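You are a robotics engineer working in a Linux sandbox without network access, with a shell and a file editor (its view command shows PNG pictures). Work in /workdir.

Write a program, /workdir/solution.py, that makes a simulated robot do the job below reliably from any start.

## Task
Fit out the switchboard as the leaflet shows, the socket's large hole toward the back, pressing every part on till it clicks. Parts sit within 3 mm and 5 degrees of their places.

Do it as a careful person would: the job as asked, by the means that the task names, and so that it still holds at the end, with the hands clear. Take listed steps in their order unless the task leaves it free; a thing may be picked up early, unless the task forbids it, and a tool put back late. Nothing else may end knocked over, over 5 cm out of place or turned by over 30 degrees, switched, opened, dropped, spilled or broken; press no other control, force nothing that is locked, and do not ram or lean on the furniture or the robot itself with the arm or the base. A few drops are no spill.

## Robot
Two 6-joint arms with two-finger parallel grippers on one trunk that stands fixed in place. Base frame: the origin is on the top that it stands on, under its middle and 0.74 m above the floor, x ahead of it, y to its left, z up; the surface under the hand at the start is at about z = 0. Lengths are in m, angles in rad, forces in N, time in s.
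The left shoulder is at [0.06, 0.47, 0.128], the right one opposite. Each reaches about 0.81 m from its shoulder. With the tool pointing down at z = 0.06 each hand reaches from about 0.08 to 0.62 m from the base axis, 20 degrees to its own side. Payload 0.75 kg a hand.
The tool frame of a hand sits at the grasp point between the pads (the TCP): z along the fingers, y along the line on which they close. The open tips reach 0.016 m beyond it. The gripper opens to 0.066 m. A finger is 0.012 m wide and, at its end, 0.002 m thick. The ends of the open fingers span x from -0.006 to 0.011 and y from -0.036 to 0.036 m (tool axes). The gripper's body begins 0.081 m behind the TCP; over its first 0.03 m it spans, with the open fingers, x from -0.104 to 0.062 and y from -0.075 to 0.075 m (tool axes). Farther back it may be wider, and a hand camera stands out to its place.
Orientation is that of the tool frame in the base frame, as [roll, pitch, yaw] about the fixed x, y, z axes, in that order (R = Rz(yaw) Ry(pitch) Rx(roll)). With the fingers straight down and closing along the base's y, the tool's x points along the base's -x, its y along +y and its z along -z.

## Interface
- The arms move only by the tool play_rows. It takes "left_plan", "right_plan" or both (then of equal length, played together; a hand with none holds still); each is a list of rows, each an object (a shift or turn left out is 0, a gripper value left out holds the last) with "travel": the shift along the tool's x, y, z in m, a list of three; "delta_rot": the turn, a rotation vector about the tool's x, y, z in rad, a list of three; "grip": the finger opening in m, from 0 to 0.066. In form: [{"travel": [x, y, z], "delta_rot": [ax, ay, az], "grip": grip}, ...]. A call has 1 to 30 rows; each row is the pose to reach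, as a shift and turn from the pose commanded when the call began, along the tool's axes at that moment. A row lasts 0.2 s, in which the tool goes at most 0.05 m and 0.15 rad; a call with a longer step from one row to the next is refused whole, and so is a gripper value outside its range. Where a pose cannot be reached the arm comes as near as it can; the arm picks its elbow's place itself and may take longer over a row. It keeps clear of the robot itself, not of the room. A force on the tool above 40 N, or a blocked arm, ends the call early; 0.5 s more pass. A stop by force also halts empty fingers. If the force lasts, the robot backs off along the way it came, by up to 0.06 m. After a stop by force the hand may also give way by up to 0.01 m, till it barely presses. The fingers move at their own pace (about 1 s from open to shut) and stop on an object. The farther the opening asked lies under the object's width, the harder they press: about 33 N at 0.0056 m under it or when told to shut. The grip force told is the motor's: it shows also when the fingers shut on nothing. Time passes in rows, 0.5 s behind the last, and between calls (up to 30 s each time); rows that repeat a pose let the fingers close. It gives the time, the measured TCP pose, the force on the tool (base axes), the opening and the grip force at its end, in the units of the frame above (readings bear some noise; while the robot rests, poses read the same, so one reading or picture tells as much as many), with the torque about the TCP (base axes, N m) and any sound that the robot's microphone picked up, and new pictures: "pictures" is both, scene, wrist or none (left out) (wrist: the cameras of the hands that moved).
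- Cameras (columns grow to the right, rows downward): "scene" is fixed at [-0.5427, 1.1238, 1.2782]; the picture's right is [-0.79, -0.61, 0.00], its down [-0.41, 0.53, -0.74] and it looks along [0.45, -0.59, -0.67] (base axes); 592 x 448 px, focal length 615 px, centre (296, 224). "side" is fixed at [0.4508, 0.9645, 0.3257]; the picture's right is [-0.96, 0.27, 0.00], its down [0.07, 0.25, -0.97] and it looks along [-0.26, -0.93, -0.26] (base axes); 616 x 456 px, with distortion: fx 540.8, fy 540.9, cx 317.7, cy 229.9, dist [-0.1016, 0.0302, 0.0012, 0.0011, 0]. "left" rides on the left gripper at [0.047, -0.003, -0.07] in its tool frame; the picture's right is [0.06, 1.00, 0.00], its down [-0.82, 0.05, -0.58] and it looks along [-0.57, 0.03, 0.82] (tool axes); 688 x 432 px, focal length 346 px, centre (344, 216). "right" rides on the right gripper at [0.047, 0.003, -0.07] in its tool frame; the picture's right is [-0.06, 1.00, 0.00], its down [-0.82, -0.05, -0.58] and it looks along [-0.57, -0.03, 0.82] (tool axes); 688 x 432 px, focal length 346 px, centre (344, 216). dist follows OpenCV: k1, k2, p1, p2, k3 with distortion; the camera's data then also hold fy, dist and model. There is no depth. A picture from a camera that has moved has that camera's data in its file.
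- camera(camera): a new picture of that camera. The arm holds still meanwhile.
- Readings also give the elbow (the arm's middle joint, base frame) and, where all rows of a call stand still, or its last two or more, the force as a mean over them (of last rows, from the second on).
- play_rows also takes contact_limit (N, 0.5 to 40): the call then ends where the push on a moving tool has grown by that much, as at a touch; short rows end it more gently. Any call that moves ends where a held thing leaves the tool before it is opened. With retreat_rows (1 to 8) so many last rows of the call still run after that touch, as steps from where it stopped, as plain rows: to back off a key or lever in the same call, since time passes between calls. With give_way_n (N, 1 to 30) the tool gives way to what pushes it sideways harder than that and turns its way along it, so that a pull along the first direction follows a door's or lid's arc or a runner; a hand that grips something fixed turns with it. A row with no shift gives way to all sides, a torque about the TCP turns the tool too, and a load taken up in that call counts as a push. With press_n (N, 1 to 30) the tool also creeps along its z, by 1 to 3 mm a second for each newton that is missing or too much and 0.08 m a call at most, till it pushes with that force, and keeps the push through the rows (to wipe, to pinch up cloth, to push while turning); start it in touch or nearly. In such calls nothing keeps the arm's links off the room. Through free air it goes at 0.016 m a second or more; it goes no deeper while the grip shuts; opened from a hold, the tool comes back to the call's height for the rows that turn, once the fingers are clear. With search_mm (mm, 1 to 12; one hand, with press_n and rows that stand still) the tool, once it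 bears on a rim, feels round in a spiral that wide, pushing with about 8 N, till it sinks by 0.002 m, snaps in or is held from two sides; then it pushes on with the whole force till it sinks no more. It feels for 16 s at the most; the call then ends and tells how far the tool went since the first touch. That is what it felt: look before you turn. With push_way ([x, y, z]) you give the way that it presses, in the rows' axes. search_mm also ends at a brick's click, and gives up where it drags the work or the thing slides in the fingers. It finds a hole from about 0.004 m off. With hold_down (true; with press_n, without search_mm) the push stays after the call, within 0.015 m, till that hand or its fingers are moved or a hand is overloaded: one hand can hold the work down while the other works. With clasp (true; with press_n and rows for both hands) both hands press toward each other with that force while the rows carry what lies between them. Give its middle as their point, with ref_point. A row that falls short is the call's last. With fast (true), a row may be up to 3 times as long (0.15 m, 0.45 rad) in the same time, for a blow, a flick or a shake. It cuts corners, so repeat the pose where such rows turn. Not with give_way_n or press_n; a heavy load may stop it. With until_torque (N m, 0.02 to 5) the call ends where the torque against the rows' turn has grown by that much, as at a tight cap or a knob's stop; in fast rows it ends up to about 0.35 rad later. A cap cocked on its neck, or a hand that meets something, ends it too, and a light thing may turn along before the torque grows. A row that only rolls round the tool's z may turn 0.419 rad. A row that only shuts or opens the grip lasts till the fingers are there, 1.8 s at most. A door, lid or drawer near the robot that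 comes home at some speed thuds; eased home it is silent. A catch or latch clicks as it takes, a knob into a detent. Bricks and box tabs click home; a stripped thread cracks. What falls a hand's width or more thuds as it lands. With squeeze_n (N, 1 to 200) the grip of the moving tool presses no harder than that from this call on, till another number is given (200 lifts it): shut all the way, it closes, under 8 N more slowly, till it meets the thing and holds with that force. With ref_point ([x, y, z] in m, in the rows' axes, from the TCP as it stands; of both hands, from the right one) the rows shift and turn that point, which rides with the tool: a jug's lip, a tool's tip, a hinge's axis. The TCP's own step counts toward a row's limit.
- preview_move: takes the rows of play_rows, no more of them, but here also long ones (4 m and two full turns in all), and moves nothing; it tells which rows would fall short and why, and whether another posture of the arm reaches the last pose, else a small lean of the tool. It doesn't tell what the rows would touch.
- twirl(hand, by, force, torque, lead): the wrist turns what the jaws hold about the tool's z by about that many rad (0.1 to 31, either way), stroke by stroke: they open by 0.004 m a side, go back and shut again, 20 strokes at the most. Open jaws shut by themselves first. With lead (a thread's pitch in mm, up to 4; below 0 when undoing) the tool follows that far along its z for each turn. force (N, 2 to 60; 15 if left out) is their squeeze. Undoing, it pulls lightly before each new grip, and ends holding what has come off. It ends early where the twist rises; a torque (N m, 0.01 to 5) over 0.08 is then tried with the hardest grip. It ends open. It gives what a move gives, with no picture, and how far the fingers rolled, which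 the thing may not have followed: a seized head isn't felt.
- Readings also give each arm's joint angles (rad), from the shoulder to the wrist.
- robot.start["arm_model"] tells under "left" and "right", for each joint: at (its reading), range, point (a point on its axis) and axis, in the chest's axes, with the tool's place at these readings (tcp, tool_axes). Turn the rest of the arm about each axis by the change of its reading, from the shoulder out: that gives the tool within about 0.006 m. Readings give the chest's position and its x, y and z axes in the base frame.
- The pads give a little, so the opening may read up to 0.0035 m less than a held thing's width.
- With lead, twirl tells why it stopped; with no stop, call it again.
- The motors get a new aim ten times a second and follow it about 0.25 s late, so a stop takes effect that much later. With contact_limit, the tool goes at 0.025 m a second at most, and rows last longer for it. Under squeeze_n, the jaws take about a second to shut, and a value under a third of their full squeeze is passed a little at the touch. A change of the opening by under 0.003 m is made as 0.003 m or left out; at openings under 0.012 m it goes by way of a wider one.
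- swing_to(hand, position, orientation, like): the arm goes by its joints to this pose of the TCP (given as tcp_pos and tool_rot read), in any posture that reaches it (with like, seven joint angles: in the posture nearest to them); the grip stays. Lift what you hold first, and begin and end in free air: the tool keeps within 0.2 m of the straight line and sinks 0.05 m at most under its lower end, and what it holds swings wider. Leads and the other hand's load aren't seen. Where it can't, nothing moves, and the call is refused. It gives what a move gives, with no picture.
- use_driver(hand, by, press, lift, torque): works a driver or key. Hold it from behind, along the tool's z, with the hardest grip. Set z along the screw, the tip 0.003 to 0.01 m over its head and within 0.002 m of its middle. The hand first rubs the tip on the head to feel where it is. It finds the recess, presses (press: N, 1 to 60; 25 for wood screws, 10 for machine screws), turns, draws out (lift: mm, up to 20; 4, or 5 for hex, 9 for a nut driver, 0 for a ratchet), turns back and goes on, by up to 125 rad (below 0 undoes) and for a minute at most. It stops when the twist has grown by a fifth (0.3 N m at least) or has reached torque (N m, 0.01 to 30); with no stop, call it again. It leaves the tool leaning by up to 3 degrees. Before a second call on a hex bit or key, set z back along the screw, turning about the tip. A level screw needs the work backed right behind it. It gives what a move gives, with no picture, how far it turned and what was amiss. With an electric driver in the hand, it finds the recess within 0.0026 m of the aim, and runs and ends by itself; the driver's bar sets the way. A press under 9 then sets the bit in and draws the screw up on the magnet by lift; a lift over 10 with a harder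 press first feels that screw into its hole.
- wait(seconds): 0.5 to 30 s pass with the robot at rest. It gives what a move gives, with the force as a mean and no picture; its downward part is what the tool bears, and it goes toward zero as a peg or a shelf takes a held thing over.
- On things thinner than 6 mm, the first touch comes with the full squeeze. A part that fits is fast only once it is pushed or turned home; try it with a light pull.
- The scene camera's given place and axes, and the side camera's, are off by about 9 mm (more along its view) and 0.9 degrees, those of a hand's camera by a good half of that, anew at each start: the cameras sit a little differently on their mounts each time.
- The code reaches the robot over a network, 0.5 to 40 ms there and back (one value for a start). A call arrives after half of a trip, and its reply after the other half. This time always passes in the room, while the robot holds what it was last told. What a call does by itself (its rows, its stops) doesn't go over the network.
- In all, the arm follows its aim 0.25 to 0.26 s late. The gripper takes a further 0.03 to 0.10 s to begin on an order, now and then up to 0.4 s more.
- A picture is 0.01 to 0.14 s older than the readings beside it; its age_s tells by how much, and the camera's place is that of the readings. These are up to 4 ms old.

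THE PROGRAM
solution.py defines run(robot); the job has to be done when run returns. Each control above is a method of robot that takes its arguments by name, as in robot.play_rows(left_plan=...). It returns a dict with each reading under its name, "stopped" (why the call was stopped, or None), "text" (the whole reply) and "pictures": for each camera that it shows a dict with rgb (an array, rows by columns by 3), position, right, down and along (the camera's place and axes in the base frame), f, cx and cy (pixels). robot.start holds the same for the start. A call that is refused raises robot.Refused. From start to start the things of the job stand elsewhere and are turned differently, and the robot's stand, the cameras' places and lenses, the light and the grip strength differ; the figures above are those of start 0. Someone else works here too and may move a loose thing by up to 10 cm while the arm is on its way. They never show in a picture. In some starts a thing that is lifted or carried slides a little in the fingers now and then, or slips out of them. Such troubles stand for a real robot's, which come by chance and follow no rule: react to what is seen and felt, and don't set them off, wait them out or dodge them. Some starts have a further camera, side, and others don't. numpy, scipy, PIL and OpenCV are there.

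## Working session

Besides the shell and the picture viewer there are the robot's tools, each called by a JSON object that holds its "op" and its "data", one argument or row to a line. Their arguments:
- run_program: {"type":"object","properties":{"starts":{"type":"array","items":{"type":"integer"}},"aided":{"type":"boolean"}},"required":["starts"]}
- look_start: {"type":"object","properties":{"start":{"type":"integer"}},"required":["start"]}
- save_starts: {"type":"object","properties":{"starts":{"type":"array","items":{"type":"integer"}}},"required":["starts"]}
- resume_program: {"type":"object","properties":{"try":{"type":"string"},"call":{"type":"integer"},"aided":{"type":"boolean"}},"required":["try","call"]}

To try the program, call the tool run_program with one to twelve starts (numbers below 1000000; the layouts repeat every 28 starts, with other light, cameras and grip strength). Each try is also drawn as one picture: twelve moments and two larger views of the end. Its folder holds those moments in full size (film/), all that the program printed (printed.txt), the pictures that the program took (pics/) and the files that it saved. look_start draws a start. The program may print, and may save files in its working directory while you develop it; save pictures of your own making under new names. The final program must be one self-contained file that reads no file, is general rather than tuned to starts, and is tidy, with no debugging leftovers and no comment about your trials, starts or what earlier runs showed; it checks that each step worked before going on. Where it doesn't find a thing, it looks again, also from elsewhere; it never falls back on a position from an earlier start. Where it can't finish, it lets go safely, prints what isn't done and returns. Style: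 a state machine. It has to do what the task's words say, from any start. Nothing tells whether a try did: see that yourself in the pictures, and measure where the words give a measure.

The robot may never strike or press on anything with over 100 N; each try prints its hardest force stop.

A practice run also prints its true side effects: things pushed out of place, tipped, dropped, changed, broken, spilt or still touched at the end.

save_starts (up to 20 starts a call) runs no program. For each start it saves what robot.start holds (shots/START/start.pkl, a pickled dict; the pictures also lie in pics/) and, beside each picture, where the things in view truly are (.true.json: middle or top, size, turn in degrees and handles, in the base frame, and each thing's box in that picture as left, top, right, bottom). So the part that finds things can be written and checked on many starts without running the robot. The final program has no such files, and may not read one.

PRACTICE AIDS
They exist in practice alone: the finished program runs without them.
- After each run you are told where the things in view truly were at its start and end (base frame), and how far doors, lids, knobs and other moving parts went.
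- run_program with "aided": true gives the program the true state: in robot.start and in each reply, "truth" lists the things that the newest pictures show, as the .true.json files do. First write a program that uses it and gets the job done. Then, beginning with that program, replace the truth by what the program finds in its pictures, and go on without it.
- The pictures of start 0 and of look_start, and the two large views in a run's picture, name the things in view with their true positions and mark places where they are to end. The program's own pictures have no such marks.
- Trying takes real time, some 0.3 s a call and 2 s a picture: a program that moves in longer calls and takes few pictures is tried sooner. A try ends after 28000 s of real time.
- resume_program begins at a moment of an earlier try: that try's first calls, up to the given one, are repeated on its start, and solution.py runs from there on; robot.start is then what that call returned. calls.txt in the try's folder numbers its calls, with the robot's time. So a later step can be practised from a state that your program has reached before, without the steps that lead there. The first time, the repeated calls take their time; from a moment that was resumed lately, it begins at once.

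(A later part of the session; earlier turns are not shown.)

```bash
cd /workdir; ls dev; ls dev/src; wc -l dev/src/*; ls runs | tail -15
```

```text
a1.py
a2.py
b1.py
b2.py
b3.py
ba.py
ba2.py
base.py
build.py
c1.py
c2.py
c3.py
c4.py
c5.py
c6.py
c7.py
data.py
drop.py
ds.py
ds2.py
e.py
e1.py
e2.py
e3.py
e4.py
ed.py
eng0.py
f1.py
f2.py
geo.py
h1.py
h3.py
h4.py
k1.py
k2.py
kin.py
lib.py
lint.py
m1.py
m2.py
mont.py
p1.py
p2.py
p3.py
plot.py
q1.py
q10.py
q11.py
q12.py
q13.py
q14.py
q15.py
q16.py
q17.py
q18.py
q19.py
q2.py
q20.py
q21.py
q22.py
q23.py
q24.py
q25.py
q26.py
q3.py
q30.py
q31.py
q32.py
q33.py
q34.py
q35.py
q36.py
q37.py
q38.py
q39.py
q4.py
q5.py
q6.py
q7.py
q8.py
q9.py
r.py
rec.py
rect.py
s1.py
s2.py
s3.py
sm.py
src
src_024
src_ctx4
src_ctx5
src_ctx6
t1.py
t2.py
t3.py
t4.py
t5.py
t6.py
t7.py
v1.py
v2.py
v3.py
v4.py
w1.py
x1.py
x1a.py
x1b.py
x2.py
x3.py
x4.py
x5.py
x6.py
xh.py
10_geom.py
20_shape.py
25_parts.py
30_view.py
35_search.py
40_model.py
50_arm.py
60_bench.py
70_plan.py
80_job.py
   97 dev/src/10_geom.py
  100 dev/src/20_shape.py
   61 dev/src/25_parts.py
  272 dev/src/30_view.py
  208 dev/src/35_search.py
  119 dev/src/40_model.py
  207 dev/src/50_arm.py
  156 dev/src/60_bench.py
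  135 dev/src/70_plan.py
  585 dev/src/80_job.py
 1940 total
023_start18
023_start19
023_start22
023_start24
023_start26
024_start10
024_start12
024_start13
024_start14
024_start15
024_start19
024_start21
024_start25
024_start27
024_start4
```

```bash
cd /workdir/dev; cat src/80_job.py
```

```text
# ---------------------------------------------------------------- the job

class State(Enum):
    CALIBRATE = auto()   # learn the hand cameras' mounts and the joints' errors; find the box
    SURVEY = auto()      # find the leaflet and the loose parts
    SEARCH = auto()      # look for one that has been moved or has fallen
    SEARCH_BOX = auto()  # and on the box, if it may have fallen there
    CHOOSE = auto()      # take up the leaflet's next step, with a part for it
    INSPECT = auto()     # look at that part from near by and plan the grip
    PICK = auto()        # grip it and lift it
    CARRY = auto()       # see how it sits in the fingers and decide where it goes
    SET_DOWN = auto()    # put it on the table for a better grip
    ALIGN = auto()       # hold it over its seat and see where the box is
    INSERT = auto()      # lower it till it has entered
    PRESS = auto()       # push till it clicks, and let go
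    TAMP = auto()        # if it is in but hasn't clicked: push on it with the fingertips
    VERIFY = auto()      # see that it sits
    RECOVER = auto()     # after trouble: put down what is held and get clear
    FINISH = auto()      # take the hands away and report


# Heights of a part over its seat: where it meets what takes it, where it seems to have entered, where it surely has.
ENTRY = {'knob': (8.4, 5.5, 3), 'carrier': (8, 7.2, 6.5), 'frame': (10, 6.8, 3)}
MODULE_ENTRY = (15, 12, 6.5)
BESIDE_ANOTHER = (1, 2, 3, 4, 6, 7, 8, 9)   # the steps whose module has a neighbour on its left
LOOK_ALIKES = ({'switch', 'bell'}, {'base', 'neon'})   # when they lie with the face turned away
MAX_PUSH = 31         # N
MAX_SETBACKS = 24     # for one step


class Fitter:
    """The state machine: each state is a method that gives the next state, or raises Trouble."""

    def __init__(self, robot):
        self.robot = robot
        self.arms = [Arm(robot, name) for name in ('left', 'right')]
        self.bench = Bench([arm.shoulder for arm in self.arms])
        self.random = np.random.default_rng(0)
        self.arm = self.arms[0]     # the one at work
        self.calibrated = False
        self.step = 0
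        self.setbacks = self.surveys = self.pecks = self.tamps = 0
        self.shunned = []           # grips that have failed
        self.part = self.planner = self.grasp = self.goal = None
        self.trail = None           # where a part was last before it went missing
        self.hold = None            # the held part's pose in the tool frame
        self.width = 0.0            # and the opening at which the fingers stopped on it
        self.may_seat = True        # out of the present grip
        self.aside = None           # how far the next try at the seat aims off its middle
        self.tamping = None         # the tool's pose with the fingertips on the seated part

    def run(self, state=State.CALIBRATE):
        while state:
            checkpoint(self, state)  # dev
            try:
                state = getattr(self, state.name.lower())()
            except (Trouble, self.robot.Refused) as trouble:
                print(f'step {self.step + 1}: {trouble}')
                log('TROUBLE', trouble)  # dev
                self.setbacks += 1
                if self.part and state in (State.INSPECT, State.PICK):
                    self.part.failures += 1
                state = State.RECOVER
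            if state and self.setbacks > MAX_SETBACKS:
                state = State.FINISH

    # ------------------------------------------------------------ moving about

    def body(self):
        """The points of the hand at work and of what it holds."""
        points = hand_points(round(self.arm.opening))
        if self.hold is None:
            return points
        corners = SHAPES[self.part.kind].corners
        load = carry(self.hold, lattice(corners.min(0), corners.max(0), 20))
        return np.vstack([points, np.c_[load, np.full(len(load), 4)]])

    def travel(self, goal, grip=None):
        """Takes the hand to a pose, drawing it in and up on the way as far as needed to keep clear."""
        arm, obstacles, points = self.arm, self.bench.obstacles(), self.body()
        start, end = arm.q, arm.joints(goal)
        wanted = min(20, *(obstacles.clearance(arm.tool_at(q), points) - 2 for q in (start, end)))
        best, least = None, min(0, wanted) - 1e-3
        for first, second in sorted(itertools.product((0, 0.2, 0.5, 1), repeat=2), key=sum):
            stops = [start, arm.drawn_in(start, first), arm.drawn_in(end, second), end]
            path = [q for a, b in zip(stops, stops[1:]) if (a != b).any() for q in arm.route(a, b)] or [end]
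            if min(map(arm.room, path)) > min(0, arm.room(start), arm.room(end)) - 0.03:
                clear = min(obstacles.clearance(arm.tool_at(q), points) for q in path)
                if clear > least:
                    best, least = path, clear
                if clear >= wanted:
                    break
        if best is None:
            raise Trouble(f'the {arm.name} hand finds no clear way')
        arm.follow(best, grip)

    def park(self):
        arm = self.arm
        self.travel(pose(arm.shoulder + (280, -40 * arm.side, 110), down(0)), None if self.hold is not None else WIDE)

    def use(self, arm):
        if arm is not self.arm:
            self.park()
            self.arm = arm

    def look_at(self, point, distance, yaw, pitch=10 * DEG):
        """A view of a point; after setbacks, from a little elsewhere each time."""
        arm, obstacles, points = self.arm, self.bench.obstacles(), self.body()
        change = self.random.normal(size=2) * np.clip(self.setbacks - 2, 0, 3) * (8 * DEG, 3 * DEG)
        for T in arm.viewpoints(point, distance, yaw + change[0], pitch + change[1]):
            if obstacles.clearance(T, points) > 12:
                self.travel(T, None if self.hold is not None else WIDE)
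                return self.view()
        raise Trouble(f'the {arm.name} camera cannot be brought there')

    def view(self):
        view = self.arm.view()
        if self.hold is None and self.calibrated:
            self.bench.map_ground(view)
        return view

    def nearest_arm(self, point):
        return min(self.arms, key=lambda arm: apart(arm.shoulder, point))

    # ------------------------------------------------------------ getting to know the scene

    def calibrate(self):
        bench, sightings = self.bench, []
        for arm in self.arms:
            self.arm = arm
            arm.reset_aim()
            self.park()
            pictures = [arm.picture()]
            self.travel(pose((260, 250 * arm.side, 240), down(-20 * DEG * arm.side, 15 * DEG)))
            pictures.append(arm.picture())
            arm.cast = colour_cast(pictures)
            arm.mount, met = find_mount(pictures, [arm.opening], arm.mount, arm.cast)
            log('   mount', arm.mount[:3, 3], met)  # dev
            self.park()
        for number, arm in enumerate(self.arms):
            self.use(arm)
            for distance, yaw, pitch in ((280, 0, 10), (260, 60, 20), (220, 30, 35), (200, 0, 0), (180, -90, 0), (200, -150, 10)):
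                box = find_box(self.look_at(bench.box[:3, 3], distance, yaw * DEG * arm.side, pitch * DEG),
                               bench.level_box, bench.board)
                if box is not None:
                    bench.box = box
                    sightings.append((number, arm.q, inv(arm.tool) @ box))
                log('   box', None if box is None else box[:3, 3])  # dev
            if sum(k == number for k, _, _ in sightings) < 4:
                raise Trouble(f'the {arm.name} camera does not find the box')
        errors, worst = find_joint_errors([arm.shoulder for arm in self.arms], sightings)
        log('   errors', errors * 1e3, worst)  # dev
        if worst > 3:
            raise Trouble('the views of the box do not agree')
        for arm, found in zip(self.arms, errors):
            arm.errors = found
        bench.box = self.arm.tool_at(sightings[-1][1]) @ sightings[-1][2]
        self.calibrated = True
        return State.SURVEY

    def survey(self):
        """Each further survey starts afresh and looks from other places."""
        bench, views = self.bench, []
        for arm in sorted(self.arms, key=lambda arm: arm is not self.arm):
            self.use(arm)
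            for x, y in ((130, 110), (260, 190), (390, 130), (390, 390), (270, 410), (170, 310)):
                shift = self.random.uniform(-1, 1, 3) * (self.surveys > 0)
                point = np.array([x, y * arm.side, 0]) + shift * (35, 35, 0)
                views.append(self.look_at(point, 260, arm.bearing(point) * 0.5 + shift[2] * 50 * DEG, 18 * DEG))
        bench.find_sheet()
        bench.loose = []
        bench.take_stock([bench.masked(view) for view in views])
        log('   loose', *['%s(%d,%d t%d %.2f)' % (p.kind, *p.middle[:2], tilt(p.T) / DEG, p.share) for p in bench.loose])  # dev
        self.surveys += 1
        return State.SEARCH_BOX if bench.lacks(LEAFLET[self.step][0]) else State.CHOOSE

    def search(self):
        """Looks from three sides round the place where a part was last."""
        bench, point = self.bench, self.trail * (1, 1, 0)
        self.trail = None
        self.use(self.nearest_arm(point))
        views = [self.look_at(point, 240, self.arm.bearing(point) + yaw * DEG, 15 * DEG) for yaw in (0, 100, -100)]
        known, kind = bench.loose, LEAFLET[self.step][0]
        bench.take_stock([bench.masked(view) for view in views], point, 170)
        log('   loose', *['%s(%d,%d t%d %.2f)' % (p.kind, *p.middle[:2], tilt(p.T) / DEG, p.share) for p in bench.loose])  # dev
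        found = any(part.kind == kind and not any(same_thing(part, other) for other in known) for part in bench.loose)
        return State.SEARCH_BOX if kind in bench.fallen and not found else State.CHOOSE

    def search_box(self):
        bench, kind, fits = self.bench, LEAFLET[self.step][0], []
        for yaw in (0, 60, -60):
            middle = bench.level_box[:3, 3]
            view = self.look_at(middle, 200, self.arm.bearing(middle) + yaw * DEG)
            if not self.check_box(view):
                view = self.refind_box()
            points = carry(bench.level_box, lattice((-70, -45, 0), (70, 45, 0), 50))
            fits += [(merit, part) for merit, part in find_strays(bench.box_as_ground(view), kind, points)
                     if part.met + part.share > 1.15 and bench.on_box(part.middle) and bench.is_possible(part)]
            log('   strays', *['(%d,%d,%d t%d %.2f %.2f %d)' % (*p.middle, tilt(p.T) / DEG, p.share, p.met, m) for m, p in sorted(fits, key=lambda f: -f[0])[:4]], fits and truth(max(fits, key=lambda f: f[0])[1]))  # dev
        if fits:
            bench.loose.append(max(fits, key=lambda fit: fit[0])[1])
        return State.CHOOSE

    def may_be_next(self, part):
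        kinds = {part.kind, LEAFLET[self.step][0]}
        return len(kinds) == 1 or kinds in LOOK_ALIKES and tilt(part.T) > 45 * DEG

    def choose(self):
        """Of like parts the left one goes to the left seat, so that each hand works on its own side."""
        bench = self.bench
        if not bench.missing:
            return State.FINISH
        self.step = len(bench.done)
        kind = LEAFLET[self.step][0]
        seats = sorted((step for step in range(self.step, len(LEAFLET)) if LEAFLET[step][0] == kind),
                       key=lambda step: tuple(LEAFLET[step][1][:2, 3]))
        parts = [part for part in bench.loose if part.kind == kind and part.failures < 4]
        if parts:
            best = sorted(parts, key=lambda part: -part.share - part.met)[:len(seats)]
            own = sorted(best, key=lambda part: -part.middle[1])[min(seats.index(self.step), len(best) - 1)]
            self.part = min(parts, key=lambda part: (part.failures // 2, not bench.on_box(part.middle), part is not own))
            return State.INSPECT
        surplus = [part for part in bench.loose if part.failures < 4
                   and sum(other.kind == part.kind for other in bench.loose) > bench.missing.count(part.kind)]
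        for part in sorted(surplus, key=lambda part: (not self.may_be_next(part), -part.score)):
            if self.may_be_next(part) or not part.met:
                self.part = part
                return State.INSPECT
        print(f'step {self.step + 1}: no {kind} is in sight')
        if self.setbacks >= 4:
            bench.fallen.add(kind)
        self.setbacks += 4
        return State.SURVEY

    def look_closely(self, seen):
        """Gives what a near view shows where this part was seen; None if there is nothing."""
        bench, point = self.bench, seen.middle
        self.use(self.nearest_arm(point))
        view = self.look_at(point, 200 if seen.kind == 'frame' else 160, self.arm.bearing(point))
        bench.loose.remove(seen)
        if bench.on_box(point):
            floor = raised(point[None], BOX_HEIGHT)[0]
            part = examine(bench.box_as_ground(view), floor, ways_to_lie([seen.kind], [seen.kind]), seen.kind, bench.is_possible)
        else:
            ways = [way for way in bench.ways if (way[0] == 'frame') == (seen.kind == 'frame')]
            part = examine(bench.masked(view), raised(point[None], 3)[0], ways, seen.kind, bench.is_possible)
        if part is None or part.met < 0.65 - 0.01 * self.setbacks:
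            log('   nothing', part and (part.kind, part.met))  # dev
            return None
        part.failures = seen.failures
        log('   close', part.kind, part.middle, 'tilt %.0f share %.2f met %.2f' % (tilt(part.T) / DEG, part.share, part.met), truth(part))  # dev
        view.cover_shape(SHAPES[part.kind], part.T)
        bench.take_stock([bench.masked(view)], part.middle, 100)
        bench.loose = [other for other in bench.loose if not same_thing(part, other)] + [part]
        return part

    def square_up(self, part):
        """The regulator's face is nearly square: which way its body lies shows only from the side."""
        poses, votes = (part.T, spun(part.T, np.pi / 2)), 0
        for yaw in (-45, 45, 0):
            side = np.round((self.arm.bearing(part.middle) + yaw * DEG - heading(part.T)) / (np.pi / 2)) * np.pi / 2
            view = self.look_at(part.middle, 150, heading(part.T) + side + (yaw == 0) * np.pi / 4, -25 * DEG)
            same, other = (max(fit[0] for fit in edge_fits(SHAPES[part.kind], T, [view], (2, 2, 2, 0.3, 0.3, 2), 8))
                           for T in poses)
            votes += other - same
            log('   square', '%.3f %.3f' % (same, other), 'view %.0f' % (np.arccos(unit(view.camera[:3, 3] - part.middle)[2]) / DEG), 'heading %.0f' % (heading(part.T) / DEG), truth(part))  # dev
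            if abs(votes) > 0.12:
                break
        part.T = poses[int(votes > 0)]

    def inspect(self):
        seen = self.part
        self.part = self.look_closely(seen)
        if self.part is None:
            self.trail = seen.middle if self.may_be_next(seen) and not self.bench.on_box(seen.middle) else None
            raise Trouble(f'the {seen.kind} is not where it was seen')
        if not self.may_be_next(self.part):
            raise Trouble(f'from near by, that is the {self.part.kind}')
        if self.part.kind == 'regulator':
            self.square_up(self.part)
        self.planner = Planner(self.bench, self.arms, self.part, self.step, self.shunned)
        arm, self.grasp = self.planner.first_grip()
        self.use(arm)
        return State.PICK

    # ------------------------------------------------------------ handling a part

    def opening_at(self, tool, width):
        """The opening that leaves the fingers the most room between the part and its neighbours."""
        obstacles = self.bench.obstacles(but=self.part)
        return max((min(width + spare, WIDE) for spare in (14, 11, 8, 6)), key=lambda opening: min(
            obstacles.clearance(moved(tool, Z * 3), hand_points(opening)), (opening - width) / 2, 5,
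            *(60 * self.arm.room_at(self.arm.above(tool, height), opening) for height in (0, 25))))

    def pick(self):
        arm, part, grasp, shape = self.arm, self.part, self.grasp, SHAPES[self.part.kind]
        self.shunned.append((arm.name, part.T @ grasp.T))
        tool = part.T @ grasp.T
        cramped = min(arm.room_at(arm.above(tool, height), WIDE) for height in (25, 45)) < 0.08
        if cramped:
            arm.grip(grasp.width + 6)
        self.travel(arm.above(tool, 45), None if cramped else WIDE)
        level = tilt(part.T) < 1.5 * DEG
        T, met = fit_edges(shape, part.T, [self.view()], (3, 3, 2, *[0.5 if level else 3] * 2, 0.1 if part.kind == 'knob' else 3))
        log('   second look', gap(part.T, T) * UNITS, '%.2f' % met)  # dev
        if met < max(0.6 - 0.02 * self.setbacks, 0.4) or not self.bench.is_possible(Sighting(part.kind, T, 0, 0)):
            raise Trouble(f'the {part.kind} does not lie as it seemed to')
        part.T, tool = T, T @ grasp.T
        opening = self.opening_at(tool, grasp.width)
        arm.go(arm.above(tool, 25), grip=opening)
        arm.go(arm.above(tool, 16), within=2.5, pace=6)
        arm.go(tool, within=1.8, pace=6)
        log('   at grasp', gap(tool, arm.tool) * UNITS, opening)  # dev
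        if abs(gap(tool, arm.tool)[2]) > 4:
            raise Trouble(f'the fingers do not get down beside the {part.kind}')
        self.hold = clamped(inv(arm.tool) @ T, grasp)
        arm.grip(0)
        self.width = arm.opening
        log('   width', self.width, grasp.width)  # dev
        if not -5 < arm.opening - grasp.width < 2:
            self.hold = None
            arm.grip(opening)
            raise Trouble(f'the fingers did not close on the {part.kind} as they should')
        self.bench.loose.remove(part)
        arm.rise(50, pace=10)
        self.shunned.pop()
        self.may_seat = True
        return State.CARRY

    def check_grip(self):
        if self.arm.opening < self.width - 5:
            raise Trouble(f'the {self.part.kind} has left the fingers')

    def check_hold(self, doubt=1.5):
        """Sees again how the part sits in the fingers. Gives the view."""
        self.check_grip()
        view, tool = self.view(), self.arm.tool
        view.screens = [(self.bench.board, self.bench.box)]
        T, met = find_held(view, SHAPES[self.part.kind], tool @ self.hold, tool[:3, :3], doubt)
        view.screens = []
        log('   hold', gap(self.hold, inv(tool) @ T) * UNITS, '%.2f' % met, truth(Sighting(self.part.kind, T, 0, 0)))  # dev
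        if met < 0.5 or askew(gap(tool @ self.hold, T), tool[:3, :3]):
            self.may_seat = False
        self.hold = clamped(inv(tool) @ T, self.grasp) if self.may_seat else inv(tool) @ T
        return view

    def carry(self):
        part, view = self.part, self.check_hold(4)
        if self.may_seat and self.hold[2, 2] < -0.8:
            part.kind, turned = recognise(view, part.kind, self.arm.tool @ self.hold)
            self.may_seat = part.kind == LEAFLET[self.step][0] and not turned
            if not self.may_seat: log('   RECOGNISED', part.kind, turned)  # dev
        T = inv(self.hold)
        grasp = Grasp(T, self.grasp.width, 0, seating_cost(part.kind, T))
        self.goal, is_seat = self.planner.destination(self.arm, grasp, self.may_seat)
        return State.ALIGN if is_seat else State.SET_DOWN

    def set_down(self):
        arm = self.arm
        self.setbacks += 1
        self.travel(moved(self.goal @ inv(self.hold), Z * 45))
        self.check_hold()
        tool = self.goal @ inv(self.hold)
        arm.go(moved(tool, Z * 8))
        arm.go(moved(tool, -Z * 2), pace=3)
        self.check_grip()
        self.part.T, self.part.met, self.part.failures = arm.tool @ self.hold, 0.0, 0
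        log('   put down', gap(self.goal, self.part.T) * UNITS, arm.force)  # dev
        self.bench.loose.append(self.part)
        arm.relax()
        self.let_go()
        return State.INSPECT

    def let_go(self):
        arm = self.arm
        self.hold = None
        arm.grip(self.width + 11)
        arm.go(moved(arm.tool, Z * 20), pace=7)
        arm.rise(30)

    # ------------------------------------------------------------ seating it

    @property
    def entry(self):
        return ENTRY.get(self.part.kind, MODULE_ENTRY)

    @property
    def seat(self):
        """The part's seat, turned the way that was chosen."""
        seat = pose(carry(self.bench.box, LEAFLET[self.step][1][:3, 3]), self.bench.level_box[:3, :3])
        return min((spun(seat, angle) for angle in turns_alike(self.part.kind)),
                   key=lambda T: np.linalg.norm(gap(T, self.goal)[3:]))

    def over_seat(self, height, aside=(0, 0), lean=0.0):
        """The tool's pose with the part that high over its seat; a lean tips it to the right about its foot."""
        axes = self.bench.level_box[:3, :3]
        shift = axes @ (aside[0] + self.entry[0] * lean, aside[1], height)
        return moved(self.seat, shift, axes[:, 1] * lean) @ inv(self.hold)

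    @property
    def offset(self):
        """The held part's place, counted from its seat in the box's axes."""
        return gap(self.seat, self.arm.tool @ self.hold)[:3] @ self.bench.level_box[:3, :3]

    def check_box(self, view):
        """Refines the box's pose; tells whether the view shows it about where it was."""
        bench = self.bench
        if self.hold is not None:
            view.cover_shape(SHAPES[self.part.kind], self.arm.tool @ self.hold)
        box, met = fit_edges(bench.board, bench.level_box, [view], (3, 3, 1, 0.4, 0.4, 1.5))
        log('   box', gap(bench.level_box, box) * UNITS, '%.2f' % met)  # dev
        if met > 0.6:
            bench.box = box
        return met > 0.6

    def refind_box(self):
        """Looks for the box from higher up; gives the view that shows it."""
        bench = self.bench
        self.setbacks += 1
        self.arm.rise(50)
        for distance, yaw in ((260, 0), (300, 60), (300, -60)):
            point = bench.level_box[:3, 3]
            view = self.look_at(point, distance, self.arm.bearing(point) + yaw * DEG)
            if self.hold is not None:
                view.cover_shape(SHAPES[self.part.kind], self.arm.tool @ self.hold)
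            box = find_box(view, bench.level_box, bench.board)
            if box is not None:
                bench.box = box
                if self.hold is not None:
                    self.planner = Planner(bench, self.arms, self.part, self.step, self.shunned)
                return view
        raise Trouble('the box is not in sight')

    def sight_seat(self):
        """Looks at the held part and the box; tells whether the seating can go on."""
        if not self.check_box(self.check_hold()):
            self.refind_box()
            return False
        return self.may_seat and np.isfinite(seating_cost(self.part.kind, inv(self.hold), 6 * DEG))

    def align(self):
        arm = self.arm
        self.travel(self.over_seat(self.entry[0] + 35))
        self.pecks = self.tamps = 0
        self.aside = 0.6 * unit((arm.shoulder - self.seat[:3, 3]) @ self.bench.level_box[:3, :2])   # it drifts outward
        arm.clicked = False
        return State.INSERT if self.sight_seat() else State.CARRY

    def insert(self):
        """One try. The joints stick, so that no two end alike; each aims away from where the last one missed."""
        arm, (meets, entered, _) = self.arm, self.entry
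        lean = 1.5 * DEG * (self.step in BESIDE_ANOTHER)
        self.pecks += 1
        if self.pecks > 9:
            raise Trouble(f'the {self.part.kind} does not enter')
        for approach in range(3):
            arm.go(self.over_seat(meets + 14, self.aside, lean), pace=8)
            if not approach and not self.sight_seat():
                arm.rise(20)
                return State.CARRY
            arm.go(self.over_seat(meets + 9, self.aside, lean), pace=3)
            arm.go(self.over_seat(meets + 4, self.aside, lean), pace=3)
            log('   near', self.offset[:2] - self.aside - (meets * lean, 0))  # dev
            if apart(self.offset - X * meets * lean, self.aside) < 1.1:
                break
        before = gap(self.seat, arm.tool @ self.hold) * UNITS  # dev
        arm.go(self.over_seat(meets - 5, self.aside, lean), pace=2)
        log('   peck', self.aside, self.offset, 'from', before, arm.force)  # dev
        if arm.clicked or self.offset[2] < entered and (not lean or self.edge_past()):
            return State.PRESS
        miss = self.offset - X * meets * lean
        self.aside = np.clip(self.aside - np.clip(0.35 * miss[:2], -0.5, 0.5) + self.random.normal(size=2) * 0.15, -2, 2)
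        arm.go(moved(arm.tool, Z * 8), pace=4)
        return State.INSERT

    def edge_past(self):
        """The faceplates lie so close that one has to lean away from its neighbour to get down beside it;
        but leaning too far, it jams in its pocket."""
        arm = self.arm
        for again, (aside, lean) in enumerate(((0.3, 1.5), (0.9, 3), (-0.4, 0), (1.5, 4.5), (0, -1))):
            if again:
                arm.go(self.over_seat(12, (aside, 0), lean * DEG), pace=3)
            arm.go(self.over_seat(3.5, (aside, 0), lean * DEG), pace=2)
            log('   edge', again, self.offset, arm.force)  # dev
            if self.offset[2] < 7:
                arm.go(self.over_seat(3), pace=2)
                return True
        return False

    def push_home(self, home):
        """Pushes the tool down toward a pose, harder whenever it doesn't get on, till the part clicks.
        A part that stays high is not forced."""
        arm, force = self.arm, 0
        while not arm.clicked and force < MAX_PUSH and arm.force[2] < MAX_PUSH:
            height = arm.tool[2, 3] - home[2, 3]
            if force > 8 and height > self.entry[2]:
                break
            arm.bear_down(pose((*arm.tool[:2, 3], home[2, 3] + max(height - 4, 0)), home[:3, :3]), force)
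            log('   push', force, gap(home, arm.tool) * UNITS, arm.force)  # dev
            if arm.tool[2, 3] - home[2, 3] > height - 1.5:
                force += 4
        arm.relax()

    def press(self):
        arm = self.arm
        with suppress(Trouble):   # a stop by force: the look that follows tells what to do
            self.push_home(self.over_seat(0))
        if not arm.clicked:
            self.check_box(self.check_hold())
            log('   unclicked', gap(self.seat, arm.tool @ self.hold) * UNITS)  # dev
            if self.offset[2] > self.entry[2] or tilt(arm.tool @ self.hold) > 8 * DEG:
                arm.go(moved(arm.tool, Z * 12), pace=3)
                return State.INSERT
        top = face_piece(self.part.kind)[1][2]
        self.tamping = moved(self.over_seat(0), Z * (top - carry(inv(self.hold), Z * TIP)[2]))
        self.let_go()
        return State.VERIFY if arm.clicked else State.TAMP

    def tamp(self):
        arm = self.arm
        self.tamps += 1
        arm.go(moved(self.tamping, Z * 18), grip=self.width - 5)
        arm.go(moved(self.tamping, Z * 10), within=1.5, pace=3)
        arm.go(moved(self.tamping, Z * 2), pace=2)
        self.push_home(self.tamping)
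        arm.rise(50)
        return State.VERIFY

    def verify(self):
        bench, kind = self.bench, self.part.kind
        self.arm.grip(WIDE)
        view, others = self.view(), bench.board
        bench.done.append(self.step)
        if not self.check_box(view):
            view = self.refind_box()
        view.screens = [(others, bench.box)]
        T, met = fit_edges(SHAPES[kind], self.seat, [view], (1, 1, 3, 1, 1, 1))
        log('   seated', gap(self.seat, T) * UNITS, '%.2f' % met, truth(Sighting(kind, self.seat, 0, 0)))  # dev
        if met < 0.4 or not self.arm.clicked and self.tamps < 3:
            bench.done.pop()
            if met < 0.4:
                self.trail = self.seat[:3, 3]
                bench.fallen.add(kind)
                raise Trouble(f'the {kind} is not in its seat')
            return State.TAMP
        if not self.arm.clicked:
            print(f'step {self.step + 1}: the {kind} is in its seat, but was not heard to click')
        self.part, self.setbacks, self.shunned = None, 0, []
        return State.CHOOSE

    # ------------------------------------------------------------ trouble, and the end

    def recover(self):
        arm, place = self.arm, self.arm.tool[:3, 3]
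        arm.rise(50, pace=8)
        arm.reset_aim()
        if not self.calibrated:
            return State.CALIBRATE
        if self.hold is not None:
            if arm.opening > self.width - 5:
                self.may_seat = False
                return State.CARRY
            self.hold, self.trail = None, place
            self.bench.fallen.add(self.part.kind)
            log('   LOST at', place)  # dev
        return State.CHOOSE if self.trail is None else State.SEARCH

    def put_away(self):
        if self.hold is not None and self.arm.opening > self.width - 5:
            self.may_seat = False
            self.carry()
            self.set_down()

    def finish(self):
        for action in (lambda: self.arm.rise(50), self.arm.reset_aim, self.put_away, self.park):
            try:
                action()
            except (Trouble, self.robot.Refused) as trouble:
                print(f'at the end: {trouble}')
        missing = self.bench.missing
        print('not done: ' + ', '.join(missing) if missing else 'the switchboard is fitted out')


def run(robot):
    Fitter(robot).run()
```

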